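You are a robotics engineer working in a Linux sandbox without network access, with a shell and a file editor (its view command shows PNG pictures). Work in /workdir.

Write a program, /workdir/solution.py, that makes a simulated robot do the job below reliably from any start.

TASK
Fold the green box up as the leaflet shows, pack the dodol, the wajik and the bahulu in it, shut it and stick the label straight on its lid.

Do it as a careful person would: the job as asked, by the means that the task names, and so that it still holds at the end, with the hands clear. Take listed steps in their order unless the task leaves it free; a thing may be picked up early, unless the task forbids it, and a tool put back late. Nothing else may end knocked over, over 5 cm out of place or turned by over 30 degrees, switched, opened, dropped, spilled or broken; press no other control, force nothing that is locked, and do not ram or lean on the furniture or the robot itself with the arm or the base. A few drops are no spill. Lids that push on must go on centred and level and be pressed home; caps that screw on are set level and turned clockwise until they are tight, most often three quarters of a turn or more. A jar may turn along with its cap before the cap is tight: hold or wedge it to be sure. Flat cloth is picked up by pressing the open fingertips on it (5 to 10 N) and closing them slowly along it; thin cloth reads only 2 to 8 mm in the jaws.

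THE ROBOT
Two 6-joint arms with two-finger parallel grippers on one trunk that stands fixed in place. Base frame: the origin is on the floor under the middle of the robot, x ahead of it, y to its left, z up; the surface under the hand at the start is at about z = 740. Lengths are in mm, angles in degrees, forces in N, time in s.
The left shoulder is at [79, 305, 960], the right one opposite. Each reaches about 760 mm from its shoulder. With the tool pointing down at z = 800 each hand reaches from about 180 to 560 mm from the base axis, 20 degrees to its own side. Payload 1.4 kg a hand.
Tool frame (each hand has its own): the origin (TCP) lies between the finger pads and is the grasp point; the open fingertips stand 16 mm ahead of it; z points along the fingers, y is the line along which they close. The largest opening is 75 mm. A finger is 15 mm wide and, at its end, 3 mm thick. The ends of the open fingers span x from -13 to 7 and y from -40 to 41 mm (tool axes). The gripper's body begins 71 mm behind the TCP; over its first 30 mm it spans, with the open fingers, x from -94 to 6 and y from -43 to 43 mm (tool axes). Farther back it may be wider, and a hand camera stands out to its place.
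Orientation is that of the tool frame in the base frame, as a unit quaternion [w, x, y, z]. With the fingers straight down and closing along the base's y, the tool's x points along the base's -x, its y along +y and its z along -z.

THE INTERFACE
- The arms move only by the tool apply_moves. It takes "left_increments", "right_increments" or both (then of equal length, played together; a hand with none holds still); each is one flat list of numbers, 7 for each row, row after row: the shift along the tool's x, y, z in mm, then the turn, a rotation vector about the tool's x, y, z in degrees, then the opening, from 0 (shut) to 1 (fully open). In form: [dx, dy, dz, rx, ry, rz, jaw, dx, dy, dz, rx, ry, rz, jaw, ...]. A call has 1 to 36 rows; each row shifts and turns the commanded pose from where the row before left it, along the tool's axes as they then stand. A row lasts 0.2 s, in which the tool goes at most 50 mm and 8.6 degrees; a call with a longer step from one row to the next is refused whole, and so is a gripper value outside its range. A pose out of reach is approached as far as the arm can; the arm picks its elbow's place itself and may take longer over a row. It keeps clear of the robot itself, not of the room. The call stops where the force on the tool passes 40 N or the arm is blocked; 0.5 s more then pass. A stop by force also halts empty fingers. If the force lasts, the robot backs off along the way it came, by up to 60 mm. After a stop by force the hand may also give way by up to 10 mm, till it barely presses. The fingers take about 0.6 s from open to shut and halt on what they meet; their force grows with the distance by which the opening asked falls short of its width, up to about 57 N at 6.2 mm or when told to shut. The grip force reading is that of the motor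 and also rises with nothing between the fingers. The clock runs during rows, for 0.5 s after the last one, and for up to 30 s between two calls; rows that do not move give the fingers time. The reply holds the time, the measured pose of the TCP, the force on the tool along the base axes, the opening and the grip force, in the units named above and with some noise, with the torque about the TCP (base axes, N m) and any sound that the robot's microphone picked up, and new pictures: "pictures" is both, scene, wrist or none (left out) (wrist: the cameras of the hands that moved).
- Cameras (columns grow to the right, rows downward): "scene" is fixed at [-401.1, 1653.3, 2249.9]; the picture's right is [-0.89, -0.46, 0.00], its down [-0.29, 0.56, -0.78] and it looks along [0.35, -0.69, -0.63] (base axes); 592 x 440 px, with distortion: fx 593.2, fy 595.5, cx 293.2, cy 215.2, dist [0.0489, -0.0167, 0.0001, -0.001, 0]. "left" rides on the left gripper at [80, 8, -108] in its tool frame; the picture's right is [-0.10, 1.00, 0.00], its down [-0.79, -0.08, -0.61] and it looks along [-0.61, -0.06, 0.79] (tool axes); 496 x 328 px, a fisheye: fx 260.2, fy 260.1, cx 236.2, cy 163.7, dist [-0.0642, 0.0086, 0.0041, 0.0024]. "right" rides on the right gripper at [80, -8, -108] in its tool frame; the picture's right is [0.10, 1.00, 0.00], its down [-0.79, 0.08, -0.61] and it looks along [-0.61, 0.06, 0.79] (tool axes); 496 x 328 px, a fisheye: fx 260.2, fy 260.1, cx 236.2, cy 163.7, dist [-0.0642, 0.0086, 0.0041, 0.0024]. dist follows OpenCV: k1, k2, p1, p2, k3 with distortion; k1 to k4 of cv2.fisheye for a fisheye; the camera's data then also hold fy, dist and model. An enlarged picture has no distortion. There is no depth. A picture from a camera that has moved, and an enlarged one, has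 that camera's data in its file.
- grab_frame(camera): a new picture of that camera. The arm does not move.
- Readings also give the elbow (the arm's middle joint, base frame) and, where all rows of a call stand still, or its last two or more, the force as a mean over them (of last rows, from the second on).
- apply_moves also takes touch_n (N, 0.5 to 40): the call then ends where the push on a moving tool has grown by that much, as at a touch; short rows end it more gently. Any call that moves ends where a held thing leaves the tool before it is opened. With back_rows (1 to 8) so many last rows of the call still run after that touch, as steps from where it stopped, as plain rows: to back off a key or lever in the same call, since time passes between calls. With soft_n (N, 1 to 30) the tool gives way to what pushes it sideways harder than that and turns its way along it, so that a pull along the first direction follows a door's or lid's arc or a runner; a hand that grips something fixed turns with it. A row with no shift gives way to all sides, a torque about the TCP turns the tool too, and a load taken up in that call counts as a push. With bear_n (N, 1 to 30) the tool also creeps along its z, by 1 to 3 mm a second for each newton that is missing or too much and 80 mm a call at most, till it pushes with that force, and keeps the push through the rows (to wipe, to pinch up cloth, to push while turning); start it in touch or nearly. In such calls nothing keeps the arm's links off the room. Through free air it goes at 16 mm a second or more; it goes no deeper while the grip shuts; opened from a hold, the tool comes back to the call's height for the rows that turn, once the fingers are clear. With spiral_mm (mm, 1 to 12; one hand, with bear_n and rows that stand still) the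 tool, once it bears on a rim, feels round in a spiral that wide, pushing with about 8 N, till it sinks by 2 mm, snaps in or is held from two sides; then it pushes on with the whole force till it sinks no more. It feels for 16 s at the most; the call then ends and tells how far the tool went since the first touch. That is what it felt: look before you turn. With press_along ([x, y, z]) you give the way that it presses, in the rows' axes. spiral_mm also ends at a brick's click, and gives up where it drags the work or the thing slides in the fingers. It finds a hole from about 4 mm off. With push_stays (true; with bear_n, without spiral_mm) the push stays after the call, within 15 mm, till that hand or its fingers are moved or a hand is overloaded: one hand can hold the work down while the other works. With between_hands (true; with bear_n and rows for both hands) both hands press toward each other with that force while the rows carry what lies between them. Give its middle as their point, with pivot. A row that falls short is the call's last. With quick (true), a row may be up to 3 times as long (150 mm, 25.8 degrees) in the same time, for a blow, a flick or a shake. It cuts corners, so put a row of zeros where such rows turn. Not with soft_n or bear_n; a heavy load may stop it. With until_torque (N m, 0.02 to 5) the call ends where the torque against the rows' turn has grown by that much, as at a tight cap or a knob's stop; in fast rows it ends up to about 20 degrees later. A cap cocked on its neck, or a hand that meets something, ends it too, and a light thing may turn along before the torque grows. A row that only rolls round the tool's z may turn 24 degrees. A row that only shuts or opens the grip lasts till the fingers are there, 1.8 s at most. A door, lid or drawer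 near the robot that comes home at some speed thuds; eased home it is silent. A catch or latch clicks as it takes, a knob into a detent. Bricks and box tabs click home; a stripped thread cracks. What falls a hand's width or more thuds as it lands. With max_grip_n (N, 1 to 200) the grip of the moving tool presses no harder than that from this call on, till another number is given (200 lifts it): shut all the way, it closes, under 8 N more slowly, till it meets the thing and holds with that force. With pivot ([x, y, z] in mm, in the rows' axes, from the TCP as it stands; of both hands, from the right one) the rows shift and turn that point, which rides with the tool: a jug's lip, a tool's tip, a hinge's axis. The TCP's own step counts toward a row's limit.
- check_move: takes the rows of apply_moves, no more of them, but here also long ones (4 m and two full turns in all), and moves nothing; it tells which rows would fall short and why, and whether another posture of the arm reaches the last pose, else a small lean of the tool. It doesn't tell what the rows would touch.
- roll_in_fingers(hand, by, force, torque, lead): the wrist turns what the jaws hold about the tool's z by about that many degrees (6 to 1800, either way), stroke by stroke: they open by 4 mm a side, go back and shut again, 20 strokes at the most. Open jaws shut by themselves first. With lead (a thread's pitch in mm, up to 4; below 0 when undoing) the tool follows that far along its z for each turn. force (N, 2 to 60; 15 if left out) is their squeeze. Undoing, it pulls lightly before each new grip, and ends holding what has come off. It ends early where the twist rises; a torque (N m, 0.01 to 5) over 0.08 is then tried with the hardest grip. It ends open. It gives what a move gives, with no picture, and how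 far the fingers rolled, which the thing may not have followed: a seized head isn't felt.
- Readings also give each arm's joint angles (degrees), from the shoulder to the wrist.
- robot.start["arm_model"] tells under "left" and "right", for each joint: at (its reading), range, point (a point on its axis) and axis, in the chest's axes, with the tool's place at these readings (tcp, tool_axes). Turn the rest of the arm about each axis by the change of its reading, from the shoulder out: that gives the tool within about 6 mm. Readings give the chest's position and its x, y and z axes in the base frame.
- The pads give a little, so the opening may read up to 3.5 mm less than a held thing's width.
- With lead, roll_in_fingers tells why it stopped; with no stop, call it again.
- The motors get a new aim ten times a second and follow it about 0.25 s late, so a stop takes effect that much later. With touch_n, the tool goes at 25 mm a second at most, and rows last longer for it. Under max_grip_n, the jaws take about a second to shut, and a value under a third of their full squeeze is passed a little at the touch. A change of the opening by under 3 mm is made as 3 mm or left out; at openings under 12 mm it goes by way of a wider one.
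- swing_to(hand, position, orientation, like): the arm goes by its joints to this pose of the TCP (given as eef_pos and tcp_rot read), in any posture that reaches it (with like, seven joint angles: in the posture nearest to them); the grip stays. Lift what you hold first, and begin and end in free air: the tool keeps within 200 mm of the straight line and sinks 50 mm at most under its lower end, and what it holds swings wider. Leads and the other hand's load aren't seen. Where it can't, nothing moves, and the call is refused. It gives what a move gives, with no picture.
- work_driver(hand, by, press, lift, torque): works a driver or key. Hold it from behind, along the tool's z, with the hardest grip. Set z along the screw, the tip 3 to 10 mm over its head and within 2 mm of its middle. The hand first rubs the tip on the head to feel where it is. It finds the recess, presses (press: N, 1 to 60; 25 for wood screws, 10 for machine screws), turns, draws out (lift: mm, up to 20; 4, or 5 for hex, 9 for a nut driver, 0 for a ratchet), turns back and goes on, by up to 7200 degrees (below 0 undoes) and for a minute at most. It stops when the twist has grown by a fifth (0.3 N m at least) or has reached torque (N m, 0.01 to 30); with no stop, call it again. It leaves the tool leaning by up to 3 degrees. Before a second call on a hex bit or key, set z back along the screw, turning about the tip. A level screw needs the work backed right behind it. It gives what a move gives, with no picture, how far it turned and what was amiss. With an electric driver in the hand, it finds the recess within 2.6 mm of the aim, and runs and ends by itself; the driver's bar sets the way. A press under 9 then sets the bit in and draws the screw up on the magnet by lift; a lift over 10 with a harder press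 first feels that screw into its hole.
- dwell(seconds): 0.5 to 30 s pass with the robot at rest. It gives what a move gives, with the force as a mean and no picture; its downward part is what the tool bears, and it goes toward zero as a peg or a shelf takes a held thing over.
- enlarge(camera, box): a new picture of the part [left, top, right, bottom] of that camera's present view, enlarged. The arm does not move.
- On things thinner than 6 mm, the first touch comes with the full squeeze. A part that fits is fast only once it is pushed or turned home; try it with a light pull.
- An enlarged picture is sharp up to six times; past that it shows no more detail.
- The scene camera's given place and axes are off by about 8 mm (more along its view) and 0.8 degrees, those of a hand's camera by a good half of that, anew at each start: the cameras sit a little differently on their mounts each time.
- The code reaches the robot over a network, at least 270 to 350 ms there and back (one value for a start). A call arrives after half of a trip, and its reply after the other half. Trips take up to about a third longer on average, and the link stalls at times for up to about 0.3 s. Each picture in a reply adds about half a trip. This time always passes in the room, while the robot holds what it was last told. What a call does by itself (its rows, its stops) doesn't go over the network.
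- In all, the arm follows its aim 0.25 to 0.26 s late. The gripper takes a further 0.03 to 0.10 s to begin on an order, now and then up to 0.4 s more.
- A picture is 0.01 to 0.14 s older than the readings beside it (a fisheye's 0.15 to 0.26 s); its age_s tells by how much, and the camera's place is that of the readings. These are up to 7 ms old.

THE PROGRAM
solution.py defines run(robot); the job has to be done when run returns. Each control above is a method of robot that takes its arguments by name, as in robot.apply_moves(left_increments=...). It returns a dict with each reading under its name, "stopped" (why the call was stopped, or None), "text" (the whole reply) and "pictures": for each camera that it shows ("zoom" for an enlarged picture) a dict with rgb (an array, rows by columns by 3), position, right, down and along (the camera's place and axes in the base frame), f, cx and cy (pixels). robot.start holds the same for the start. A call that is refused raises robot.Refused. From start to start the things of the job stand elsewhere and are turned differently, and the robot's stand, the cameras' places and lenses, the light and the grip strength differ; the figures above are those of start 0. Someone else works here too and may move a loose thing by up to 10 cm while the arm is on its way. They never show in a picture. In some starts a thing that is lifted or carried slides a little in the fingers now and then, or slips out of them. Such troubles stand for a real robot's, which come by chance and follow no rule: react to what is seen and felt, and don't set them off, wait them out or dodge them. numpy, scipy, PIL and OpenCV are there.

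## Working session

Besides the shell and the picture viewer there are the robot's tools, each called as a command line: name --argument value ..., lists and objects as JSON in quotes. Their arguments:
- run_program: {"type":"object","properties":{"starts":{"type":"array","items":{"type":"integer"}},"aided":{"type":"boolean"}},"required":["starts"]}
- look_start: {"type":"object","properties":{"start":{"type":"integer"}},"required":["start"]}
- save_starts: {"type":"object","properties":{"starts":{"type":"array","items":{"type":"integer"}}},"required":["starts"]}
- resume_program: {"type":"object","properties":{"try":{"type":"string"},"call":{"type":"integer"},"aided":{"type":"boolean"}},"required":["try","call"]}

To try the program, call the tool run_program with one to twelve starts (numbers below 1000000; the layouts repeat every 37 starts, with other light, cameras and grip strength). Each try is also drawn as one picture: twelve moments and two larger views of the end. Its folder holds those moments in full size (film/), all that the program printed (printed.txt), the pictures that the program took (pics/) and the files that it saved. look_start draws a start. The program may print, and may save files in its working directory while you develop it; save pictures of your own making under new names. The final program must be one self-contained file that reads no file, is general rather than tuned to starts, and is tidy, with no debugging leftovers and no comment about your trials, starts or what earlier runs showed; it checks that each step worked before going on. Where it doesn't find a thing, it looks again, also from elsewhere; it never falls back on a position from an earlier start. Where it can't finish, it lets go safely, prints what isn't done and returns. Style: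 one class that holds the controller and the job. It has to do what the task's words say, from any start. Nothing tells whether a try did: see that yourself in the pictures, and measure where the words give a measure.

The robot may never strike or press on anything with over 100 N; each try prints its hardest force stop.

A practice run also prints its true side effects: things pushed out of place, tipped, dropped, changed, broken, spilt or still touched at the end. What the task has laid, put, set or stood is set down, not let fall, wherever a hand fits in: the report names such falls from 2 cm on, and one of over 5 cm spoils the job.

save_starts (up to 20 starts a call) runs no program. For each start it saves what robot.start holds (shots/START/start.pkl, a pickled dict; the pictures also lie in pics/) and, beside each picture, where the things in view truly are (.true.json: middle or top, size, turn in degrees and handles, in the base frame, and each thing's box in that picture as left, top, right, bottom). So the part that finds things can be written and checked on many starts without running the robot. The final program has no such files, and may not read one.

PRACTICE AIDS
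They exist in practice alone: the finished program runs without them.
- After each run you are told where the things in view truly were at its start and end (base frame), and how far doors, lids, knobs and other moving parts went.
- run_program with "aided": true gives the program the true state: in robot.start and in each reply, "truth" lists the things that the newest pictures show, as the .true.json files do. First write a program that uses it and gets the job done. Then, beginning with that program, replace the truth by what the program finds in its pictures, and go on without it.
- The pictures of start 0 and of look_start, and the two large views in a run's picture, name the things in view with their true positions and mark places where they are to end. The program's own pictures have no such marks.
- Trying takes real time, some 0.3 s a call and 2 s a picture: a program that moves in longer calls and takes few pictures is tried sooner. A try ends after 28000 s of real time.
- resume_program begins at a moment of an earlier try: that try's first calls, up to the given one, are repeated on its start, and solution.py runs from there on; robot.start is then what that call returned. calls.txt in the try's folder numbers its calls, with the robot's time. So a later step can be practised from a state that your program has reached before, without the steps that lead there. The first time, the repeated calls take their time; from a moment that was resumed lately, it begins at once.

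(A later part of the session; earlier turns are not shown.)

```bash
cd /workdir && cat src/50_pack.py src/60_work.py
```

```text
    # ---------------------------------------------------------------- packing

    @staticmethod
    def sweet_grips():
        """The poses of a hand on a sweet, and their costs."""
        lean, offset = choices(GRIP_LEANS, GRIP_OFFSETS)
        return placed(spin(Z, 90) @ spin(Y, 180 + lean), np.c_[0 * lean, offset, 3 + 0 * lean],
                      np.c_[6.3 * np.sign(lean), 0 * lean, 0 * lean]), abs(lean) / 4 + abs(offset) / 3

    def sweet_step(self, title, name, places, costs, jaws, grips=None):
        """A hand comes down to a sweet at one of some places (box frame), changes its opening and goes up again."""
        poses, grip_costs = self.sweet_grips()
        k, grip = choices(range(len(places)), range(len(poses)) if grips is None else grips)
        goals = places[k] @ poses[grip]
        lifts = ((0, -36, 92), (0, -4, 72), (0, -2, 24)) if title == "put" else ((0, 0, 55), (0, 0, 24))
        ways = [to(shift(lift) @ goals, step=20) for lift in lifts]
        step = self.step(f"{title} the {name}", self.put, costs[k] + grip_costs[grip], (name, *self.packed),
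                         above=[dict(ways[0], jaw=jaws[0])], near=ways[1:], down=[to(goals, step=8)],
                         jaw=[to(jaw=jaws[1], rows=2)], up=[dict(way) for way in ways[::-1]])
        step.grips, step.name, step.places, step.down = grip, name, places[k], goals
        return step

    def takes(self, name, grips=None, askew=False):
        """The jobs that take a sweet off the table, the best first. Askew, the fingers turn it as they close."""
        yaw, roll = choices((0, 16, -16, 32, -32), (0, 9, -9)) if askew else np.zeros((2, 1))
        turns = pose(spin(Z, yaw) @ spin(Y, roll), np.outer(abs(roll) / 2.6, Z))
        places = inv(self.box) @ self.things[name][1] @ np.vstack([turns, pose(spin(Z, 180)) @ turns])
        step = self.sweet_step("take", name, places, np.tile(abs(yaw) / 2 + abs(roll), 2), (OPEN if askew else 68, SWEET[0]), grips)
        return sorted((job for h in HANDS for job in self.variants(step, h, self.box, 0, 60)), key=lambda job: job.cost)

    def take(self, job):
        """Takes a sweet with a light grip, after a last look at it from above."""
        h, name = job.hand, job.step.name
        planned = self.things[name][1]
        self.approach(job)
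        view = self.shoot(h)
        seen = view.found.get(name)
        if seen is None and self.sweet_at(view, name, carry(planned, np.outer((-34, -27, 27, 34), Y) + SWEET * Z)).sum() > 1:
            seen = planned
        if seen is None or norm(seen[:3, 3] - planned[:3, 3]) > 20:
            raise Snag(f"the {name} is not where it was")
        turn = wrap(2 * (heading(seen) - heading(planned))) / 2
        job.place = planar(*seen[:2, 3], heading(planned) + turn) @ inv(planned) @ self.box
        for phase in ("near", "down"):
            self.play(job, phase)
            self.settle(h)
        self.arms[h].load = 40
        self.play(job, "jaw", max_grip_n=SWEET_GRIP)
        self.await_jaws(h)
        self.note(name, None)
        self.check_grip(h, name)
        self.play(job, "up")
        self.check_grip(h, name)

    def nudge_step(self, name, side, end):
        """Shut fingers push a sweet's long side, in the middle or at one end, to where it is easier to take."""
        place, shoulder = self.things[name][1], self.arms["left"].points[0]
        shares = np.array([0, 0.25, 0.5, 0.75, 1])
        moves = swing(-17 * end * Y, Z, 60 * side * end * shares) if end else shift(np.outer(shares, -70 * side * X))
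        start, after = (carry(inv(place @ move), shoulder)[:2] for move in moves[[0, -1]])
        turns, tilts = uprights((20, 36, 50, 58))
        turns = spin(Z, np.degrees(np.arctan2(start[1], start[0]))) @ turns
        balls, radii = carry(pose(turns, 8 * Z), self.fingers[:, :3]), self.fingers[:, 3]
        out = SWEET[0] / 2 + np.where(balls[..., 2] - radii < SWEET[2], radii - side * balls[..., 0], 0).max(1).clip(max=13)
        goals = inv(self.box) @ place @ pose(turns, carry(moves, np.c_[side * out, 29 * end + 0 * out, 8 + 0 * out]))
        clear = shift((inv(self.box) @ place)[:3, 0] * side * 7) @ goals[0]
        costs = tilts / 12 + out / 8 + max(norm(after) - 560, 260 - norm(after), 0) / 2 + abs(unit(after)[0]) * (8 if norm(after) < 625 else -12)
        step = self.step("push the " + name, self.nudge, costs, (name,), above=[to(shift(0, 0, 40) @ clear, jaw=0)], near=[to(clear, step=12)],
                         push=[to(goal, step=9) for goal in goals], leave=[to(shift(0, 0, 50) @ goals[-1])])
        step.name, step.aim = name, place @ moves[-1]
        return step if norm(after) < max(norm(start), 610) else None

    def free_sweet(self, name):
        """Pushes a sweet that can't be taken as it lies, or moves the box away from it."""
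        steps = [self.nudge_step(name, side, end) for side in (1, -1) for end in (1, 0, -1)]
        jobs = [self.arrange(step, self.box) for step in steps if step]
        if any(jobs):
            return self.nudge(min(filter(None, jobs), key=lambda job: job.step.costs[job.hand][job.index]))
        self.obstacles[name] = block(self.things[name][1], np.array([170, 170, 200]))
        self.advance([(0, self.spread_step(0))], move=True)

    def nudge(self, job):
        self.approach(job)
        self.play(job, "near", max_grip_n=200)
        self.settle(job.hand)
        self.play(job, "push")
        self.note(job.step.name, job.step.aim)
        self.play(job, "leave")

    def check_grip(self, h, name):
        if not SWEET[0] - 8 < self.width(h) < SWEET[0] + 5:
            self.arms[h].load = 0
            raise Snag(f"the {name} is not in the fingers")

    def sweet_at(self, view, name, points):
        """Whether a view shows a sweet's wrapper at each of some points."""
        return sample(np.float32(self.wrappers(view)[name]), project(view.camera, carry(inv(self.eye(view)), points)), 0) > 0.5

    def slipped(self, job, view):
        """How far the sweet has slid along itself in the fingers, from where its nearer end is seen."""
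        h, step = job.hand, job.step
        sweet = self.where(h) @ inv(step.down[job.index]) @ step.places[job.index]
        way = np.sign(carry(inv(sweet), self.eye(view)[:3, 3])[1])
        offs = np.arange(-18.0, 19)
        height = SWEET[2] * (abs(carry(inv(sweet), self.eye(view)[:3, 3])[1]) < SWEET[1] / 2)
        seen = self.sweet_at(view, step.name, carry(sweet, np.outer(way * (SWEET[1] / 2 + offs), Y) + height * Z))
        return sweet[:3, 1] * way * (offs[seen].max() + 0.5 if seen.any() else 0)

    def put(self, job):
        """Sets down the sweet that a hand carries."""
        h, a = job.hand, self.arms[job.hand]
        self.begin(job)
        self.check_grip(h, job.step.name)
        job.place = shift(-self.slipped(job, self.shoot(h)) * (1, 1, 0)) @ job.place
        self.play(job, "near")
        self.settle(h)
        self.check_grip(h, job.step.name)
        self.play(job, "down")
        self.move({h: to(force=-1.5 * Z, rows=2)})
        self.note(job.step.name, job.place @ job.step.places[job.index] @ shift(0, 0, -job.step.places[job.index, 2, 3]))
        a.load = 0
        self.play(job, "jaw")
        self.play(job, "up")

    def put_step(self, name, places, costs, takes=None):
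        """The step that sets a sweet down at one of some places: with any grip, or with those by which it can be taken."""
        grips = takes and sorted({job.step.grips[job.index] for job in takes})
        step = self.sweet_step("put", name, np.vstack([places, places @ pose(spin(Z, 180))]), np.tile(costs, 2), (SWEET[0], SWEET[0] + 9), grips)
        for h in HANDS if takes else ():
            step.gaps[h][~np.isin(step.grips, [job.step.grips[job.index] for job in takes if job.hand == h])] = -1
        return step

    def free_spots(self, grips):
        """Poses (box frame) on the free table at which the left hand can take a sweet with one of some grips, and their costs."""
        x, y, yaw = choices(np.arange(self.table_edge + 80, 540, 40), range(100, 520, 40), range(0, 360, 24))
        places = planar(x, y, yaw)
        blocks = [*self.obstacles.values(), *self.box_slabs().values(), block(self.box, np.array([200, 110, 3]))]
        room = np.min([box_distance(carry(inv(frame), places[:, :3, 3] + 30 * Z), low - 200 * Z, high) for frame, low, high in blocks], 0)
        q, spare = self.motor_angles("left", places[:, None] @ self.sweet_grips()[0][grips])
        k = np.flatnonzero((room > 55) & (spare.max(1) > 8))
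        k = k[self.room(self.body("left", q[k, spare[k].argmax(1)], OPEN)) > 8]
        costs = self.random.uniform(0, 8, len(k)) - np.minimum(room[k], 130) / 4 - np.minimum(spare[k].max(1), 20) / 2
        best = np.argsort(costs)[:24]
        return inv(self.box) @ places[k[best]], costs[best]

    def shift_sweet(self, take, put, grips):
        """Takes a sweet and sets it down. If that fails with it still held, sets it down on the table."""
        try:
            self.take(take)
            put.step.run(put)
        except Snag as snag:
            if self.arms[take.hand].load:
                with suppress(Snag):
                    self.check_grip(take.hand, take.step.name)
            self.recover(snag)
            self.inspect(take.hand, {})
            for step in (put.step, self.put_step(take.step.name, *self.free_spots(grips), [take])) * 2:
                step.gaps[take.hand][step.grips != take.step.grips[take.index]], step.gaps[OTHER[take.hand]][:] = -1, -1
                job = self.arms[take.hand].load and self.arrange(step, self.box)
                with suppress(Snag):
                    job and self.put(job)

    def spread_step(self, x):
        """Shut fingers go down between the sweets and open, to make room for one more."""
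        y, flip, lean = choices((4, -4, -12), (1, -1), (0, 14, -14, 24, -24, 32, -32))
        goals = placed(spin(Z, 90 * flip) @ spin(Y, 180 + lean), np.c_[x + 0 * y, y, 8 + 0 * y],
                       np.c_[6.3 * np.sign(lean) - 4, 0 * y, 0 * y])
        return self.step("make room", self.play_all, abs(lean) / 4 + abs(y - 4), tuple(SWEETS), above=[to(shift(0, -24, 80) @ goals, jaw=OPEN)],
                         near=[to(jaw=0, rows=3), to(shift(0, -4, 60) @ goals), to(shift(0, 0, 22) @ goals, step=25)], down=[to(goals, step=8)],
                         spread=[to(jaw=jaw, rows=2) for jaw in (20, 32, 44, 56)] 
                         + [to(jaw=40, rows=2), to(shift(0, -4, 60) @ goals), to(shift(0, -24, 80) @ goals)])

    def play_all(self, job):
        self.begin(job)
        for phase in list(job.step.phases)[1:]:
            self.play(job, phase, max_grip_n=200)
            if phase == "near":
                self.settle(job.hand)

    def pack(self, name):
        """One try at bringing a sweet into the box, or a step toward it. Tells whether it was there already."""
        if name in self.packed:
            return True
        if self.packed:
            self.view_inside()
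        xs = np.arange(-34.0, 35)
        ends = [carry(spot, np.outer((-42, 0, 42), Y))[:, 0] for other, spot in self.packed.items() if other != name]
        room = np.min([abs(xs[:, None] - end).min(1) - SWEET[0] / 2 for end in ends] or [99 - xs], 0)
        x, room = xs[room.argmax()], room.max()
        if 6 < room < 30 and self.failures.get("make room", 0) < 3:
            self.advance([(0, self.spread_step(x))])
            return
        self.seek(name)
        if name in self.packed:
            return
        slot = planar(x, 2, 0, 2 * HALF_CARD + SWEET[2] * (room < 26))[None]
        step = self.put_step(name, slot, np.zeros(1))
        grips = np.unique(step.grips[step.gaps["left"] >= min(step.gaps["left"].max(), 1)])
        takes = self.takes(name, grips)
        step = takes and self.put_step(name, slot, np.zeros(1), takes)
        put = step and self.arrange(step, self.box)
        if takes and not put:
            return self.advance([(0, step)], move=True)
        if not put:
            takes = self.takes(name) or self.takes(name, askew=True)
            put = takes and self.arrange(self.put_step(name, *self.free_spots(grips), takes[:12]), self.box)
        if not put:
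            return self.free_sweet(name)
        take = next(job for job in takes if job.hand == put.hand and job.step.grips[job.index] == put.step.grips[put.index])
        self.shift_sweet(take, put, grips)
        self.seek(name)

    # ---------------------------------------------------------------- shutting

    def squeeze_step(self, name, handle, yaw, peak):
        """One finger sweeps a flap of the upright lid round and squeezes it toward the lid, which the other finger backs.

        The other hand steadies the lid by another of its flaps.
        """
        panel, rest, lid = self.panels[name], self.angles[name], self.folded()["lid"]
        spots, leans = ((0, 24, -24, 48, -48), (0, 14, -14, 28, -28)) if name == "tuck" else ((178 * panel.axis[1],), (40, 30, 48, 55, 20))
        spot, flip, lean = choices(spots, (1, -1), leans)
        x, costs = panel.axis * flip[:, None], abs(lean - leans[0]) / 5
        lean = lean * np.where(x[:, 1] > 0.5, -1, 1)
        turns = spin(panel.axis, -yaw) @ aimed(-panel.way * cos(lean[:, None]) + x * sin(lean[:, None]), x)
        after = self.set_by(rest, peak, FLAP_TIME)

        def at(a, share=1.0, clear=0, back=0, radius=44, **more):
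            frame, wide = self.folded({name: a})[name], max(a, 90)
            jaw = radius * max(sin(wide) / cos(yaw), sin(wide + yaw)) + 3 + (peak - wide) / 10
            tip = np.c_[-6.3 * np.sign(lean), np.sign(turns[:, 2, 1]) * (jaw / 2 + 2.7 * max(cos(a), 0)), 0 * flip]
            point = carry(frame, (panel.hinge + radius * panel.way + panel.axis * spot[:, None]) * (1, 1, 0) - clear * Z)
            force = frame[:3, 2] * (1, a < 100, 1) * share * self.moment(name, a if share == 1 else peak) / radius
            return to(placed(lid[:3, :3] @ turns, point, tip) @ shift(0, 0, -back), jaw=jaw, at=tip, force=force, angles={name: a}, **more)

        angles = [a for a in (15, 30, 45, 60, 75, 90, 105, 120, 134) if rest + 6 < a < peak - 6]
        step = self.step(
            f"bend {name} at {yaw} by {handle}", self.push, costs, (name, "lid"), True,
            above=[at(rest, 0, 15, 65)], over=[at(rest, 0, 15)] + [at(a, rows=1 + (a > 100)) for a in (rest, *angles, peak)],
            leave=[at(136, 0.7, radius=34, rows=3), at(112, 0.3, radius=36, rows=3), at(after, 0, radius=38, rows=2),
                   at(after - 6, 0, 8, radius=38), at(after - 6, 0, 8, 60)])
        step.holds, step.after, step.disturbs = dict(over=FLAP_TIME), {name: after}, ["lid", handle]
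        spots, depth = ((10, -10, 35, -35, 58, -58), 38) if handle == "tuck" else ((160 * self.panels[handle].axis[1],), 20)
        ways, _, costs = self.pinch_ways(handle, spots, (0, 14, -14, 28, -28, 42, -42, 55, -55), self.angles[handle], depth, True)
        step.holders, step.hold = self.step("hold", None, costs, (handle,), above=ways[:1], on=[dict(ways[1], angles={name: 125})]), 1.0
        return step

    def shut_step(self, tilt):
        """The front finger pushes the tuck down, both squeeze it to the lid, swing the lid over and steer the tuck in."""
        spot, flip, lean = choices((0, 24, -24, 48, -48), (1, -1), (0, 14, -14, 28, -28))
        x, costs = X * flip[:, None], abs(lean) / 4 + abs(spot) / 8 + abs(tilt) / 3
        upright = aimed(-Z * cos(lean[:, None]) + x * sin(lean[:, None]), x)
        start, rest = self.angles["lid"], self.angles["tuck"]

        def at(lid, tuck, point, finger, jaw, force, **more):
            tip = np.c_[-6.3 * np.sign(lean), finger * np.sign(upright[:, 1, 1]) * jaw / 2, 0 * lean]
            return to(placed(turn(lid) @ upright, point + X * spot[:, None], tip), jaw=jaw, at=tip, force=force,
                      angles={"lid": lid, "tuck": tuck}, **more)

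        def turn(lid):
            return spin(X, tilt + np.interp(lid, (46, 67, 70), (0, 13, 0)))

        def on_tuck(tuck, up=0):
            lid = max(start, np.interp(tuck - rest, (0, 18), (0, 14)))
            frames = self.folded({"lid": lid, "tuck": tuck})
            point = carry(frames["tuck"], (self.panels["tuck"].hinge + 44 * Y) * Y)
            way = unit(carry(frames["lid"], self.panels["lid"].hinge) - point)
            return at(lid, tuck, point + up * Z, -1, OPEN, way * self.moment("tuck", tuck) / 44)

        def on_lid(lid, tuck=None, clear=0, up=0, press=0.6, **more):
            frames, across = self.folded({"lid": lid, "tuck": tuck or 90}), turn(lid) @ Y
            corner, normal = carry(frames["lid"], self.panels["tuck"].hinge * Y + HALF_CARD * Y), frames["tuck"][:3, 2]
            rear = corner - np.interp(lid, (14, 44, 70, 90), (36, 42, 42, 22)) * frames["lid"][:3, 1]
            jaw = min((rear - corner) @ normal / (across @ normal), OPEN) if tuck else OPEN
            return at(lid, tuck or 90, rear + across * clear + Z * up, 1, jaw, frames["lid"][:3, 2] * press, **more)

        first = max(start, 14)
        step = self.step(
            "shut the lid", self.shut, costs, ("lid", "tuck"), above=[on_tuck(rest, 55)], near=[on_tuck(rest, 12)],
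            over=[on_tuck(tuck) for tuck in np.linspace(rest, max(rest, 130 - first), 4)],
            tuck=[on_lid(min(first, 46), tuck - max(first - 30, 0), 2, rows=3) for tuck in (126, 140, 152)],
            down=[on_lid(lid, max(178 - lid, 150), 2, rows=2) for lid in (25, 36, 46, 53, 60, 67) if lid > min(first, 46)],
            home=[on_lid(70, 110, rows=2), on_lid(72, rows=3), on_lid(82, rows=2), on_lid(90, press=3, rows=2), on_lid(90, press=14, rows=3), to(rows=2)],
            leave=[on_lid(90, press=0, rows=2), on_lid(90, None, 0, 60, 0)])
        step.after, step.disturbs, step.mishaps = {"lid": 90}, ["tuck"], [{"lid": angle} for angle in (15, 30, 46, 60, 76)]
        return step

    def shut(self, job):
        self.begin(job)
        for phase in ("near", "over", "tuck", "down", "home", "leave"):
            self.play(job, phase, max_grip_n=200)
            if phase in ("near", "tuck"):
                self.settle(job.hand)

    def press_step(self, title, points, force):
        """Shut fingertips press straight down on some points, one after the other."""
        turns, tilts = uprights()
        ways = []
        for point in points:
            ways += [to(pose(turns, point + 9 * Z), force=0 * Z, rows=2), to(pose(turns, point), force=-2 * Z),
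                     to(force=-force * Z, rows=2), to(rows=2), to(pose(turns, point + 9 * Z), force=0 * Z, rows=2)]
        return self.step(title, self.play_all, tilts / 3, tuple(self.panels), above=[to(pose(turns, points[0] + 70 * Z), jaw=OPEN)],
                         near=[to(jaw=0, rows=3), to(pose(turns, points[0] + 15 * Z))], press=ways,
                         leave=[to(pose(turns, points[-1] + 70 * Z))])

    def shut_lid(self):
        """One try at shutting the lid, at a place where it can then be labelled. Tells whether it was shut already."""
        a = self.angles
        if a["lid"] > 86:
            return True
        steps = []
        if a["lid"] < 20:
            steps = [(abs(yaw) / 10, self.squeeze_step(side + " wing", "tuck", yaw, 151))
                     for side in HANDS if a[side + " wing"] < 81 for yaw in (0, 18, -18)]
            steps = steps or [(abs(yaw) / 10, self.squeeze_step("tuck", side + " wing", yaw, 153))
                              for side in HANDS if a["tuck"] < 70 for yaw in (0, 15, -15)]
        if a["lid"] > 64 and not self.failures.get("press the lid home"):
            steps = [(0, self.press_step("press the lid home", [LID - 40 * Y + x * X for x in (0, 55, -55)], 15))]
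            steps[0][1].after = {"lid": 90}
        if not steps:
            steps, lay = [(0, self.shut_step(tilt)) for tilt in (0, -5)], self.lay_step(self.peels())
            for _, step in steps:
                step.needs = [lay]
            self.failures.pop("press the lid home", 0)
        self.advance(steps)

    # ---------------------------------------------------------------- labelling

    @staticmethod
    def label_grips(places):
        """Poses of a hand that holds the end of a label at some places; their slopes, and which finger is below."""
        k, slope, flip = choices(range(len(places)), (45, 35, 55, 65), (1, -1))
        turns = aimed(Y * cos(slope[:, None]) - Z * sin(slope[:, None]), X * flip[:, None])
        return places[k], pose(turns, -LABEL_GRIP * Y), slope, flip

    def peel_step(self):
        """A hand pinches the end of the label that stands out from the feeder, and draws the label off."""
        places, grips, slopes, flips = self.label_grips((inv(self.box) @ self.things["label"][1])[None])
        step = self.step("peel the label", self.peel, abs(slopes - 40) / 2, ("label", "feeder"),
                         above=[to(places @ grips @ shift(0, 0, -60), jaw=44)], near=[to(places @ grips @ shift(0, 0, -25))],
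                         on=[to(places @ grips)], pinch=[to(jaw=22, rows=2), to(places @ grips @ shift(0, 0, -1), jaw=0, rows=4)],
                         off=[to(places @ shift(0, -back, up) @ grips, step=6) for back, up in ((6, 8), (18, 30), (30, 85))])
        step.flips = flips
        return step

    def peels(self):
        step = self.peel_step()
        return sorted((job for h in HANDS for job in self.variants(step, h, self.box, 0, 8)), key=lambda job: job.cost)

    def peel(self, job):
        h = job.hand
        self.approach(job)
        for phase in ("near", "on"):
            self.play(job, phase)
            self.settle(h)
        self.play(job, "pinch", max_grip_n=200)
        self.play(job, "off")

    def lay_step(self, peels, middle=LID):
        """The label's free end is set on the lid and the rest lowered after it; the other hand holds it while the fingers leave."""
        places, grips, slopes, flips = self.label_grips(planar(*middle[:2], np.array([0, 180]), middle[2]))
        free = LABEL[1] / 2 + LABEL_GRIP

        def at(angle, up=0, back=0, jaw=0, **more):
            lifts = np.c_[0 * slopes, LABEL_DRAG + free * (1 - cos(angle)) - back + jaw / 2 * sin(slopes),
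                          free * sin(angle) + up + (3 + jaw / 2) * cos(slopes)]
            return to(places @ shift(lifts) @ grips, jaw=jaw, **more)

        step = self.step("lay the label", self.lay, abs(slopes - 45) / 2, tuple(self.panels), True,
                         above=[at(slopes, 40, angles={"lid": 90, "tuck": 90})], near=[at(slopes, 12)],
                         down=[at(slopes * share, step=6) for share in (1, 0.75, 0.5, 0.25, 0)] + [to(force=-2 * Z, rows=2)],
                         leave=[at(0 * slopes, 1, 0, 20, force=0 * Z, rows=3), at(0 * slopes, 3, 34, 20, step=5), at(0 * slopes, 60, 50, 20)])
        step.spots, step.hold = [middle + (x, y, 0) for x in (0, 16, -16) for y in (-32, -22, 22, 32)], 7.0
        step.held_from = -4
        for h in HANDS:
            step.gaps[h][~np.isin(flips, [job.step.flips[job.index] for job in peels if job.hand == h])] = -1
        step.flips = flips
        return step

    def lay(self, job):
        self.begin(job)
        self.play(job, "near")
        self.settle(job.hand)
        self.play(job, "down")
        with suppress(Snag):
            self.hold(job)
        self.play(job, "leave")
        self.end(job)

    def label_on_lid(self, middle=LID):
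        """The label's pose in the box frame, if it is seen lying on the lid."""
        view = self.view_of("right", self.box @ shift(middle), np.r_[LABEL * 1.5, 0], (190, 260))
        if view and self.look("right", view):
            place = self.spot_label(view, carry(self.box, middle), 45, True)
            return None if place is None else inv(self.box) @ place
        return None

    def stick_label(self, middle=LID):
        """One try at taking the label to the lid and rubbing it on. Tells whether it is there."""
        self.seek_label()
        peels = self.peels()
        lay = self.arrange(self.lay_step(peels, middle), self.box)
        if not lay:
            raise Snag("the label can't be brought to the lid")
        self.peel(next(job for job in peels if job.hand == lay.hand and job.step.flips[job.index] == lay.step.flips[lay.index]))
        self.lay(lay)
        place = self.label_on_lid(middle)
        if place is not None:
            spots = carry(place, [(x, y, 0) for x, y in ((0, 0), (-19, 29), (19, 29), (19, 0), (19, -29), (-19, -29), (-19, 0))])
            self.advance([(0, self.press_step("press the label on", spots, 7))])
        return place is not None

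    # ---------------------------------------------------------------- the job

    def get_bearings(self):
        """Learns the errors of both arms from the flat blank, and finds the table's edge and the things."""
        views = [self.prepare(h, self.robot.start["pictures"][h]) for h in HANDS]
        for view in views:
            self.fit_mount(view)
            self.look(view.hand, view)
        for h in HANDS:
            self.park(OTHER[h])
            views += self.calibrate(h, 9)
            colours = np.vstack([view.rgb[::6, ::6].reshape(-1, 3) for view in views if view.hand == h])
            self.arms[h].white = np.median(colours[colours.min(1) > np.percentile(colours.min(1), 60)], 0)
        self.table_edge = self.find_table_edge(views)
        self.note_leaflet()
        for view in views:
            self.notice(view)
            if view.hand == "right" and "label" not in self.things:
                self.note_label(view)
        self.seek_label()
        for name in SWEETS:
            if name not in self.things:
                self.seek(name)
        self.note_leaflet()

    def note_leaflet(self):
        """Keeps the arms from the back of the table, where the leaflet stands, except where things are known to lie."""
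        back = max(self.table_edge + 460, carry(self.box, self.edges.points)[:, 0].max())
        ys = [place[1, 3] for _, place in self.things.values() if place[0, 3] > back - 110]
        left, right = min([y - 85 for y in ys if y > 0] + [600]), max([y + 85 for y in ys if y < 0] + [-600])
        self.obstacles["leaflet"] = (planar(back, 0, 0) @ pose(spin(Y, 20)), np.array([0, right, 0]), np.array([200, left, 300]))

    def persist(self, lack, one_try, tries):
        """Repeats a stage until it finds that it is done."""
        for _ in range(tries):
            try:
                if one_try():
                    return
            except Snag as snag:
                self.recover(snag)
                self.inspect("left", {})
        raise Snag(lack)

    def work(self):
        try:
            self.get_bearings()
            self.persist("the box is not folded", self.fold_tray, 75)
            for name in SWEETS:
                self.persist(f"the {name} is not packed", lambda: self.pack(name), 12)
            self.persist("the lid is not shut", self.shut_lid, 20)
            self.persist("the label is not on the lid", self.stick_label, 5)
            self.persist("the lid has not stayed shut", self.shut_lid, 3)
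            print("done")
        except Snag as snag:
            print("not done:", snag)
        for h in HANDS:
            with suppress(Snag):
                self.arms[h].load = 0
                self.travel(h, shift(0, 0, 60) @ self.arms[h].goal, OPEN)
                self.park(h)
```

```bash
cd /workdir && ./cl.sh runs/037_start13/out.txt 126 254 215
```

```text
 1 [393] down t=1146.6 | l tip[ 2.7 -5.8 6.2] err[ 0.9 -1. 3.5] F[-1.3 -2.6 3.7] w0.0 g44 B486,-61,741,-97,0 bw=89.1 fw=89.2 lbe=89.5 liw=93.4 low=89.6
 1 [394] spread t=1152.1 | l tip[ -0.2 -29.8 79.9] err[-2. -1.4 -2.9] F[ 1.6 3.3 -0.2] w39.8 g0 B487,-61,741,-97,0 bw=89.3 fw=89.3 liw=93.4 low=89.6 lwt=85.9 rfe=89.5 riw=94.4 row=89.6 rwt=84.9
 1  look left [395] hits 298 0.72 misfit 5 place [486.8 -55.1 -96.4] NEW lfe=84(90)~2.5 rt=81(85)~1.8 ri=99(94)~1.8 0.1s
 1 steps 32 bahulu
 1  look left [397] hits 243 0.70 misfit 1 place [487.3 -55. -96.4] lfe=84(90)~2.5 rt=81(85)~1.8 ri=99(94)~1.8 0.1s
 1 === make room by left t=1158.4 cost -19 along [ 0. 5.3 -8.5] box [487.3 -55. -96.4] 
 1  look left [399] hits 278 0.70 misfit 6 place [487.6 -54.1 -96.4] lfe=84(90)~2.5 rt=81(85)~1.8 ri=99(94)~1.8 0.2s
 1 [400] near t=1167.9 | l tip[-6.4 -4.8 26.4] err[-1. -0.3 2.1] F[-0.1 -0.1 0.6] w0.0 g43 B487,-61,741,-97,0 bw=89.3 fw=89.3 lbe=89.5 liw=93.4 low=89.6 lwt=85.9 rfe=89.5 riw=94.4 rwt=84.9
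 1 [403] down t=1171.9 | l tip[-6.5 -5.1 6. ] err[-1.2 -0.5 3.7] F[-0.5 -1.8 4.6] w0.0 g43 B487,-61,741,-97,0 bw=89.3 fw=89.3 lbe=89.5 liw=93.4 low=89.6 lwt=85.9
 1 [404] spread t=1177.8 | l tip[ -8. -29.2 79.7] err[-2.4 -0.9 -2.7] F[ 0.9 2.6 -0.9] w40.0 g0 B488,-56,741,-97,0 bw=89.3 fw=89.3 liw=93.4 low=89.6 lwt=85.9 rfe=89.5 riw=94.5 row=89.6 rwt=84.8
 1  look left [405] hits 308 0.71 misfit 3 place [487.4 -50.5 -96.8] NEW lfe=84(90)~2.5 rt=81(85)~1.8 ri=99(94)~1.8 0.1s
 1 steps 33 bahulu
 1  look left [407] hits 308 0.70 misfit 1 place [487.5 -50.5 -96.8] lfe=84(90)~2.5 rt=81(85)~1.8 ri=99(94)~1.7 0.2s
 1 === make room by left t=1183.7 cost -19 along [ 0. 5.3 -8.5] box [487.5 -50.5 -96.8] 
 1  look left [409] hits 279 0.72 misfit 8 place [488.2 -49.5 -96.8] lfe=84(90)~2.5 rt=81(85)~1.8 ri=99(94)~1.8 0.1s
 1 [410] near t=1192.9 | l tip[-6.5 -4.3 25.3] err[-0.7 -0.4 1.2] F[-0.5 -0.5 1.1] w0.0 g41 B488,-56,741,-97,0 bw=89.3 fw=89.3 lbe=89.5 liw=93.4 low=89.6 lwt=85.9 rfe=89.5 riw=94.5 rwt=84.8
 1 [413] down t=1196.9 | l tip[-6. -4.2 6. ] err[-0.2 -0.3 3.9] F[-1.1 -0.8 3.5] w0.0 g41 B488,-56,741,-97,0 bw=89.3 fw=89.3 lbe=89.5 liw=93.4 low=89.6 lwt=85.9
 1 [414] spread t=1202.4 | l tip[ -7.7 -28.3 79.7] err[-1.9 -0.6 -2.6] F[ 0.9 1.6 -0.6] w39.9 g0 B489,-55,741,-97,0 bw=89.3 fw=89.3 lbe=89.5 liw=93.4 low=89.6 lwt=85.9 rfe=89.5 riw=94.5 rwt=84.8
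 1  look left [415] hits 296 0.72 misfit 2 place [488.6 -49.5 -97. ] NEW lfe=84(90)~2.5 rt=81(85)~1.8 ri=99(94)~1.8 0.1s
 1 steps 34 bahulu
 1  look left [417] hits 283 0.68 misfit 0 place [488.7 -49.6 -97. ] lfe=84(90)~2.5 ri=100(94)~1.7 0.4s
 1 [422] near t=1219.5 | l tip[-265. -130.2 22.7] err[-1.1 -1.7 -1. ] F[0.6 0.4 1. ] w67.9 g0 B489,-55,741,-97,0 bw=89.3 fw=89.3 lbe=89.5 liw=93.4 llw=0.6 low=89.6 lwt=85.9 rfe=89.5 tf=3.9
 1 [425] down t=1223.4 | l tip[-264. -130.4 2.4] err[-0.1 -1.9 2.6] F[-0.6 -4.6 10.2] w67.6 g0 B489,-55,741,-97,0 bw=89.3 fw=89.3 lbe=89.5 liw=93.4 llw=0.6 low=89.6 lwt=85.9 rfe=89.5 tf=3.9
 1 [428] jaw t=1226.9 | l tip[-264.3 -130.1 2.2] err[-0.4 -1.6 2.4] F[-0. -3. 12.5] w65.2 g5 B489,-55,741,-97,0 bw=89.3 fw=89.3 lbe=89.5 liw=93.4 llw=0.6 low=89.6 lwt=85.9 rfe=89.5 tf=3.9
 1 SNAG the bahulu is not in the fingers
 1  look left [433] hits 132 0.69 misfit 0 place [492.4 -52.5 -97. ] NEW lfe=84(90)~2.5 ri=100(94)~2.5 0.4s
 1 steps 35 bahulu
 1  look left [437] hits 212 0.57 misfit 1 place [491.5 -51.7 -97. ] lfe=84(90)~2.5 rfe=85(90)~3.2 ri=101(94)~1.8 0.6s
 1 [442] near t=1253.4 | l tip[-266.7 -133.5 23.8] err[-1.7 -2.1 0.1] F[-0.5 -0.7 -0.3] w68.0 g0 B489,-55,741,-97,0 bw=89.3 fw=89.3 lbe=89.5 liw=93.4 llw=0.6 low=89.6 lwt=85.9 rfe=89.5 tf=3.9
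 1 [445] down t=1257.2 | l tip[-265.3 -133.6 2.3] err[-0.2 -2.2 2.5] F[-1.6 -4.7 10.6] w67.8 g0 B489,-55,741,-97,0 bw=89.3 fw=89.3 lbe=89.5 liw=93.4 llw=0.6 low=89.6 lwt=85.9 rfe=89.5 tf=3.9
 1 [448] jaw t=1261.3 | l tip[-265.3 -125.6 3.3] err[-0.2 5.8 3.5] F[-0.1 0.5 -0.4] w46.6 g0 B489,-55,741,-97,0 bw=89.3 fw=89.3 lbe=89.5 liw=93.4 llw=0.6 low=89.6 lwt=85.9 rfe=89.5 tf=3.9
 1 [451] up t=1265.8 | l tip[-265.4 -130.6 56.2] err[-0.4 0.7 1.4] F[ 0.5 -0.1 -0.7] w45.4 g7 B489,-55,741,-97,0 bw=89.3 fw=89.3 lbe=89.5 liw=93.4 llw=0.6 low=89.6 lwt=85.9 rfe=89.5 tf=3.9
 1 === put the bahulu by left t=1265.8 cost -22 along [ 0. 5.2 -8.6] box [491.5 -51.7 -97. ] 
 1  look left [453] hits 317 0.69 misfit 11 place [490.2 -50.5 -96.9] lfe=84(90)~2.5 rfe=85(90)~4.8 ri=101(94)~1.7 0.2s
 1 [455] near t=1272.3 | l tip[ 2.8 2.2 25.9] err[-2.3 -1.2 -0.6] F[-1. -1.4 0. ] w45.4 g6 B489,-55,741,-97,0 bw=89.3 fw=89.3 liw=93.4 lwt=85.9
 1 [458] down t=1276.5 | l tip[2.4 3.4 6.5] err[-2.6 -1.8 4. ] F[-0.2 -1.8 3. ] w45.4 g6 B489,-55,741,-97,0 bw=89.3 fw=89.4 lbe=89.5 liw=93.4 low=89.6
 1 [460] jaw t=1279.2 | l tip[2.1 3.5 6.1] err[-2.9 -1.6 3.6] F[-1. -3.2 2.6] w55.3 g0 B489,-56,741,-97,0 bw=89.4 fw=89.4 lbe=89.5 liw=93.4 low=89.6
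 1 [461] up t=1281.5 | l tip[ 4.9 -29.5 93.8] err[-0.7 0.5 -1. ] F[1.2 1.1 0. ] w55.4 g0 B489,-56,741,-97,0 bw=89.4 fw=89.4 liw=93.4 lwt=85.9 rfe=89.5 riw=94.5 row=89.6 rwt=84.8 tf=3.9
 1  look left [463] hits 159 0.54 misfit 0 place [491.1 -50.5 -96.4] NEW lfe=84(90)~2.5 rfe=85(90)~1.9 ri=102(94)~1.8 0.4s
 1 steps 36 bahulu
 1  thing label far 999 at [ 440.9 -443.8] -57 off [ 2.9 -5.9] -1.0
 1  thing feeder far 999 at [ 474.4 -422. ] -57 off [ 3.2 -8.7] -1.0
 1  thing dodol far 0 at [502.7 -1. ] 77 off [-5.2 0.1] 0.6
 1  thing wajik far 0 at [ 487.9 -114. ] 87 off [-3.7 3.3] -4.2
 1  thing bahulu far 0 at [490.5 -56.3] 85 off [-2.3 1.3] 0.5
 1 steps 37 shut
 1 === bend left wing at -18 by tuck by left t=1287.0 cost -55 along [ 8.9 2.8 -3.5] box [491.1 -50.5 -96.4] 
 1  look left [465] hits 157 0.74 misfit 1 place [490.8 -50.3 -96.1] lfe=84(90)~2.5 rfe=85(90)~2.8 ri=102(94)~2.5 0.5s
 1 [468] over t=1307.9 | l tip[-57.3 44.5 118.8] err[ 0.4 -4.8 -0.7] F[-1.5 -4. 0.6] w36.1 g0 B489,-56,742,-97,0 bw=89.4 fw=89.4 lbe=89.5 liw=93.4 llw=146.5 low=89.6 lwt=85.9 l=-0.8 rlw=1.2 rwt=84.8 tf=4.8
 1 [472] leave t=1328.2 | l tip[-167.7 22.2 139.3] err[-0.2 0.1 -1.3] F[-0.5 2.5 -0.1] w55.3 g0 B489,-56,741,-97,0 bw=89.4 lbe=89.5 liw=93.4 llw=91.2 low=89.6 lwt=85.9 l=-0.9
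 1  look left [476] hits 292 0.56 misfit 1 place [489.2 -51.7 -96. ] NEW lfe=83(90)~1.0 lw=90(91)~0.5 rfe=85(90)~2.8 ri=102(94)~2.4 1.7s
 1 steps 38 shut
 1 === slide by front by right t=1334.0 cost -30 along [ 0. 0. -10.] box [489.2 -51.7 -96. ] to [489.2 -31.8 -88. ]
 1  look right [479] hits 140 0.45 misfit 6 place [489.1 -51.1 -95.7] lfe=83(90)~1.6 rfe=83(90)~2.3 ri=102(95)~1.8 0.9s
 1 [480] pinch t=1352.6 | r tip[ 44.8 -55.5 35.1] err[-0.6 -0.8 -1.3] F[ 1.1 -0.8 4.6] w2.2 g56 B488,-54,741,-96,0 bw=89.4 fw=90.0 lfe=89.5 l=-0.8
 1 [482] leave t=1356.6 | r tip[ 45.9 -54.4 86. ] err[ 0.9 -0.3 -2.5] F[ 0.5 -0.2 -0.9] w34.2 g0 B492,-40,741,-90,0 bw=89.5 fw=90.0 l=-0.8
 1  look right [483] hits 170 0.55 misfit 1 place [491.9 -35.9 -89.6] NEW front=90(90)~1.5 lfe=83(90)~2.5 rfe=83(90)~2.8 ri=102(95)~1.9 1.0s
 1 steps 39 shut
 1 === bend right wing at -18 by tuck by right t=1356.6 cost -50 along [-8.2 2.5 -5.1] box [491.9 -35.9 -89.6] 
 1  look right [485] hits 200 0.62 misfit 3 place [491.8 -36.1 -90. ] lfe=83(90)~2.5 rfe=82(90)~2.3 ri=101(95)~1.9 0.6s
 1 [488] over t=1378.0 | r tip[ 58. 43.7 115.5] err[-0.6 -6.4 -4.8] F[ 1.6 -3.1 0.2] w35.1 g0 B490,-39,742,-91,0 bw=89.8 llw=91.1 l=-0.7
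 1 [492] leave t=1398.1 | r tip[163.8 24. 149.5] err[-0.3 -0.4 -1.5] F[-1. -1.3 -1.7] w55.2 g0 B490,-40,741,-91,0 llw=91.1 lwt=85.8 l=-0.7
 1  look right [496] hits 406 0.69 misfit 1 place [490.7 -32.4 -90.4] NEW tuck=10(5)~2.3 lfe=83(90)~2.5 rfe=82(90)~1.2 ri=102(95)~1.8 rw=89(91)~0.5 0.7s
 1 steps 40 shut
 1 === slide by front by left t=1404.2 cost -27 along [ 5.3 0. -8.5] box [490.7 -32.4 -90.4] to [ 490.8 -32.2 -122.4]
 1  look left [499] NONE 0.6s
 1 [500] pinch t=1422.5 | l tip[ 47.9 -54.4 37.8] err[-2.4 -0.3 -0.2] F[-1.2 -1.2 5.1] w2.4 g56 B492,-40,741,-91,0 bw=89.7 fw=90.0 liw=93.5 l=-0.7
 1 [502] leave t=1427.9 | l tip[ 49.3 -53.7 91.6] err[-1.1 0.4 -1.3] F[ 0.2 0. -0.6] w34.4 g0 B488,-40,741,-123,0 bw=89.7 fw=90.1 l=-0.7
 1  look left [503] NONE 1.1s
 1  look left [505] hits 157 0.47 misfit 1 place [ 488.6 -35.5 -122.1] NEW front=90(90)~0.9 tuck=10(5)~1.9 lfe=83(90)~2.5 rfe=82(90)~2.5 ri=102(95)~2.3 1.4s
 1 steps 41 shut
 1 === bend tuck at -15 by left wing by right t=1431.5 cost -69 along [-4.7 2. -8.6] box [ 488.6 -35.5 -122.1] 
 1  look right [508] hits 261 0.70 misfit 1 place [ 488. -35.1 -122.1] tuck=9(5)~1.5 lfe=83(90)~2.5 lt=90(86)~1.9 rfe=82(90)~2.5 ri=102(95)~2.5 0.3s
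 1 [511] over t=1456.4 | r tip[ 39.7 61.4 144.5] err[-2.4 11.3 7.3] F[0.8 2.5 4.2] w32.6 g0 B483,-21,741,-136,0 bw=91.2 lbe=89.5 lfe=89.5 liw=93.6 llw=103.3 low=89.6 lwt=85.7 l=-0.6 rlw=90.9 tf=31.5
 1 [516] leave t=1477.7 | r tip[ 72.2 31.2 244.3] err[ 2. 1.3 -0.7] F[-0.4 -0.5 -0.6] w54.5 g0 B480,-5,741,-146,0 bw=90.9 fw=90.1 lbe=89.5 lfe=89.5 liw=93.7 llw=113.7 low=89.6 lwt=85.7 tf=8.7
 1  look right [519] hits 243 0.66 misfit 2 place [ 480.5 0.2 -145.4] NEW tuck=8(9)~1.8 lfe=83(90)~2.5 lt=90(86)~2.5 rfe=83(90)~1.7 ri=102(95)~1.8 1.3s
 1 steps 42 shut
 1 === bend tuck at 0 by left wing by right t=1480.8 cost -69 along [-4.7 0.3 -8.8] box [ 480.5 0.2 -145.4] 
 1  look right [522] hits 193 0.78 misfit 5 place [ 481. -0.3 -145.6] lfe=83(90)~2.5 lt=89(86)~2.1 rfe=83(90)~2.5 ri=102(95)~2.5 0.1s
 1 [525] over t=1503.7 | r tip[ 45. 44.8 127.5] err[ 2.3 1.8 -4.1] F[-0.9 1. 1.6] w22.7 g0 B483,15,741,-158,0 lbe=89.5 lfe=89.5 liw=93.8 llw=103.0 low=89.6 lwt=85.6 l=3.4 rlw=90.9 rwt=84.2 tf=17.1
 1 [530] leave t=1525.0 | r tip[ 70.2 34.4 237. ] err[-0. 1.3 -0.2] F[ 0.3 0.8 -0.9] w53.5 g0 B483,18,741,-161,0 bw=91.2 fw=90.1 lbe=89.5 lfe=89.5 liw=93.8 llw=105.5 low=89.6 lwt=85.5 l=3.7 tf=8.7
 1  look right [533] hits 182 0.65 misfit 2 place [ 482.7 24.9 -160. ] NEW tuck=88(9)~2.0 lfe=83(90)~2.5 lt=89(86)~2.5 rfe=83(90)~2.5 ri=102(95)~2.5 0.9s
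 1  look right [535] hits 208 0.74 misfit 1 place [ 482.4 25. -159.9] tuck=6(9)~2.4 lfe=83(90)~2.5 lt=89(86)~2.5 rfe=83(90)~2.5 ri=102(95)~1.8 0.2s
 1 steps 43 shut
 1 === bend tuck at 0 by right wing by right t=1532.0 cost -64 along [-4.7 0.4 -8.8] box [ 482.4 25. -159.9] 
 1  look right [538] hits 115 0.77 misfit 10 place [ 483.1 24. -160.1] lfe=83(90)~2.5 lt=89(86)~2.4 rfe=83(90)~2.5 ri=102(95)~2.5 0.3s
 1 [541] over t=1555.5 | r tip[-11. 42.3 151.9] err[-4.9 -2.1 18.9] F[-0.8 -0.5 6.6] w21.3 g2 B486,19,741,-161,0 fw=90.1 llw=91.2 l=1.7
 1 [546] leave t=1577.4 | r tip[ 21.2 33.9 236.5] err[-0.6 0.7 -2. ] F[-1.4 0.4 0. ] w53.8 g0 B488,13,742,-164,0 bw=90.3 fw=90.1 l=2.3
 1  look right [549] hits 125 0.90 misfit 1 place [ 488.2 20.6 -163.6] NEW tuck=97(96)~1.8 lfe=83(90)~2.5 lt=89(86)~2.4 rfe=83(90)~2.5 ri=102(95)~2.5 0.2s
 1 steps 44 shut
 1 === slide by front by left t=1580.4 cost -28 along [ 0. 0. -10.] box [ 488.2 20.6 -163.6] to [448.3 60.6 172.4]
 1  look left [552] hits 174 0.58 misfit 1 place [ 487.8 18.8 -163.6] lfe=82(90)~2.3 lt=91(86)~1.9 li=97(94)~1.8 rfe=83(90)~0.9 ri=102(95)~1.8 0.6s
 1 [553] pinch t=1600.1 | l tip[ 43.9 -54.3 34.8] err[-1.3 -0.6 -0.2] F[-1.7 -0.4 5.4] w2.2 g56 B488,14,742,-164,0 bw=90.3 fw=90.2 l=1.5
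 1 [555] leave t=1605.2 | l tip[ 43.9 -53.9 89.7] err[-1.1 0.2 0.2] F[ 0.5 -0.1 0.2] w34.2 g0 B448,51,741,172,0 bw=90.2 fw=89.5 l=1.2
 1  look left [556] hits 165 0.60 misfit 2 place [447.8 55.7 172. ] NEW front=93(90)~2.0 lfe=83(90)~2.1 lt=91(86)~1.9 li=98(94)~1.8 rfe=82(90)~0.8 ri=102(95)~1.8 0.9s
 1 steps 45 shut
 1 === shut the lid by left t=1605.2 cost -26 along [-4.7 0. -8.8] box [447.8 55.7 172. ] 
 1  look left [558] hits 104 0.53 misfit 26 place [450.1 25.7 178. ] NEW front=93(90)~2.4 tuck=94(81)~1.5 lfe=83(90)~2.5 lt=91(85)~2.5 li=97(94)~2.5 rfe=82(90)~1.3 ri=102(95)~2.5 0.9s
 1 SNAG the box is not as it was
 1  look left [561] hits 120 0.62 misfit 3 place [448.1 24.9 178. ] NEW front=93(90)~2.4 lid=-2(-0)~3.6 lfe=83(90)~2.4 lt=91(85)~2.5 li=97(94)~2.5 rfe=82(90)~2.5 ri=102(95)~2.5 0.9s
 1 steps 46 shut
 1 === shut the lid by left t=1614.9 cost -23 along [-4.7 0. -8.8] box [448.1 24.9 178. ] 
 1  look left [563] hits 107 0.86 misfit 2 place [449. 25.7 178. ] lfe=83(90)~2.5 lt=91(85)~2.4 li=97(94)~2.4 rfe=82(90)~2.5 ri=102(95)~2.5 0.1s
 1 [564] near t=1621.5 | l tip[ 17.6 46.3 190.4] err[ 0.1 -0.3 -0.1] F[-0.4 0.8 -0.2] w75.0 g0 B451,20,741,177,0 bw=89.3 fw=89.5 llw=91.1 lwt=85.4
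 1 [565] over t=1623.6 | l tip[ 18.7 34.8 142.6] err[1.1 4.7 2.2] F[ 1.4 -1.3 0.6] w75.0 g0 B451,20,741,177,0 bw=90.2 fw=89.5 llw=91.1 lwt=85.4 l=4.5
 1 [567] tuck t=1626.8 | l tip[ 17.9 28.4 139.3] err[ 0.3 -2. 4.6] F[ 2.5 -1.1 0.5] w16.2 g2 B452,31,741,177,0 bw=91.2 fw=89.5 llw=91.1 lwt=85.4 l=3.9
 1 [571] down t=1632.8 | l tip[ 8.1 6.5 116.4] err[-9.5 22.2 26. ] F[-0.8 3.6 5. ] w21.8 g3 B455,35,741,177,0 bw=91.2 fw=89.5 llw=91.1 l=17.9
 1 [573] home t=1637.1 | l tip[ 13.7 -46.9 85.7] err[-4. 22. 18.] F[-0.5 2. 20.3] w75.0 g2 B457,72,741,174,0 bw=91.2 fw=89.5 llw=91.0 l=12.4
 1 [575] leave t=1639.9 | l tip[ 19.2 -62.9 128.9] err[1.6 5.9 1.2] F[ 0.3 0.3 -1.4] w74.6 g0 B454,87,741,171,0 bw=91.2 fw=89.5 llw=91.0 l=6.0
 1  look left [577] NONE 1.4s
 1  look left [579] NONE 1.9s
 1  look right [581] hits 213 0.68 misfit 1 place [ 448.5 90.1 -177.7] NEW lid=82(3)~4.6 tuck=82(89)~7.0 lfe=83(90)~2.5 lt=91(85)~2.5 li=97(94)~2.5 rfe=82(90)~2.5 ri=102(95)~1.8 0.9s
 1  look left [583] hits 144 0.68 misfit 1 place [ 451.2 105.3 -168.1] NEW lid=4(6)~2.0 tuck=71(68)~2.2 lfe=83(90)~2.5 lt=91(85)~2.5 li=97(94)~2.5 rfe=82(90)~2.5 ri=102(95)~1.8 1.2s
 1 steps 47 shut
 1 === shut the lid by left t=1654.0 cost -26 along [-4.7 0. -8.8] box [ 451.2 105.3 -168.1] 
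 1  look left [586] hits 64 0.98 misfit 8 place [ 451.7 103.2 -168.2] lfe=83(90)~2.5 lt=91(85)~2.5 li=97(94)~2.5 rfe=82(90)~2.5 ri=102(95)~2.5 0.1s
 1 [587] near t=1666.0 | l tip[ -6.5 39. 193.9] err[-0.2 -1.8 -0.8] F[-0.8 1. 1. ] w74.6 g0 B454,100,741,-169,0 bw=90.5 fw=89.6 lbe=89.5 liw=93.9 llw=90.9 lwt=85.4 l=3.2
 1 [590] over t=1670.2 | l tip[ -7. 35.8 142.2] err[-0.9 5. 2.8] F[-0.4 -0.3 1.3] w74.6 g0 B454,100,741,-169,0 bw=90.5 fw=89.6 lbe=89.5 liw=93.9 llw=90.9 lwt=85.4 l=6.3
 1 [592] tuck t=1673.4 | l tip[ -6. 27.3 136.4] err[ 0.1 -4. 2. ] F[ 1.3 -1.5 0.8] w17.8 g2 B452,106,741,-168,0 bw=91.1 fw=89.6 lbe=89.5 liw=94.0 llw=90.9 lwt=85.3 l=6.4
 1 [596] down t=1679.9 | l tip[-14.3 9.9 115.3] err[-8.2 23.6 26.3] F[0.2 2.5 5.4] w20.9 g3 B453,108,741,-168,0 bw=91.2 fw=89.6 lbe=89.5 liw=94.0 llw=90.9 low=89.6 lwt=85.3 l=20.4 riw=95.4 rlw=87.4 rwt=83.9 tf=
 1 [598] home t=1684.1 | l tip[-10.1 -43.1 84.4] err[-4. 23. 19.] F[ 1.5 0.8 21. ] w75.0 g0 B445,145,741,-167,0 bw=91.2 fw=89.6 lbe=89.5 liw=94.0 llw=90.9 low=89.6 lwt=85.3 l=14.2 riw=95.5 rlw=87.4 rwt=83.8 tf=
 1 [600] leave t=1686.9 | l tip[ -4.1 -60.8 126.7] err[2.1 5.6 1.3] F[-0. 0.4 -0.5] w75.0 g0 B439,161,741,-168,0 bw=91.2 fw=89.6 liw=94.0 llw=90.8 lwt=85.3 l=8.2 riw=95.5 rlw=87.4 row=89.6 rwt=83.8 tf=95.9
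 1  look left [602] NONE 1.0s
 1  look left [604] NONE 1.3s
 1  look right [606] hits 213 0.67 misfit 1 place [430.4 157. 166.1] NEW lid=82(8)~2.6 tuck=75(102)~7.0 lfe=83(90)~2.5 lt=91(85)~2.5 li=97(94)~2.5 rfe=82(90)~2.5 ri=102(96)~2.5 0.8s
 1  INSPECT True {'lid': (82, 8), 'tuck': (75, 102), 'left inner': (97, 94)}
 1 steps 48 shut
 1 END Over()
 1 [606] end t=1696.9 B433,149,741,165,0 bw=90.6 fw=89.6 llw=90.8 lwt=85.3 l=7.7
```

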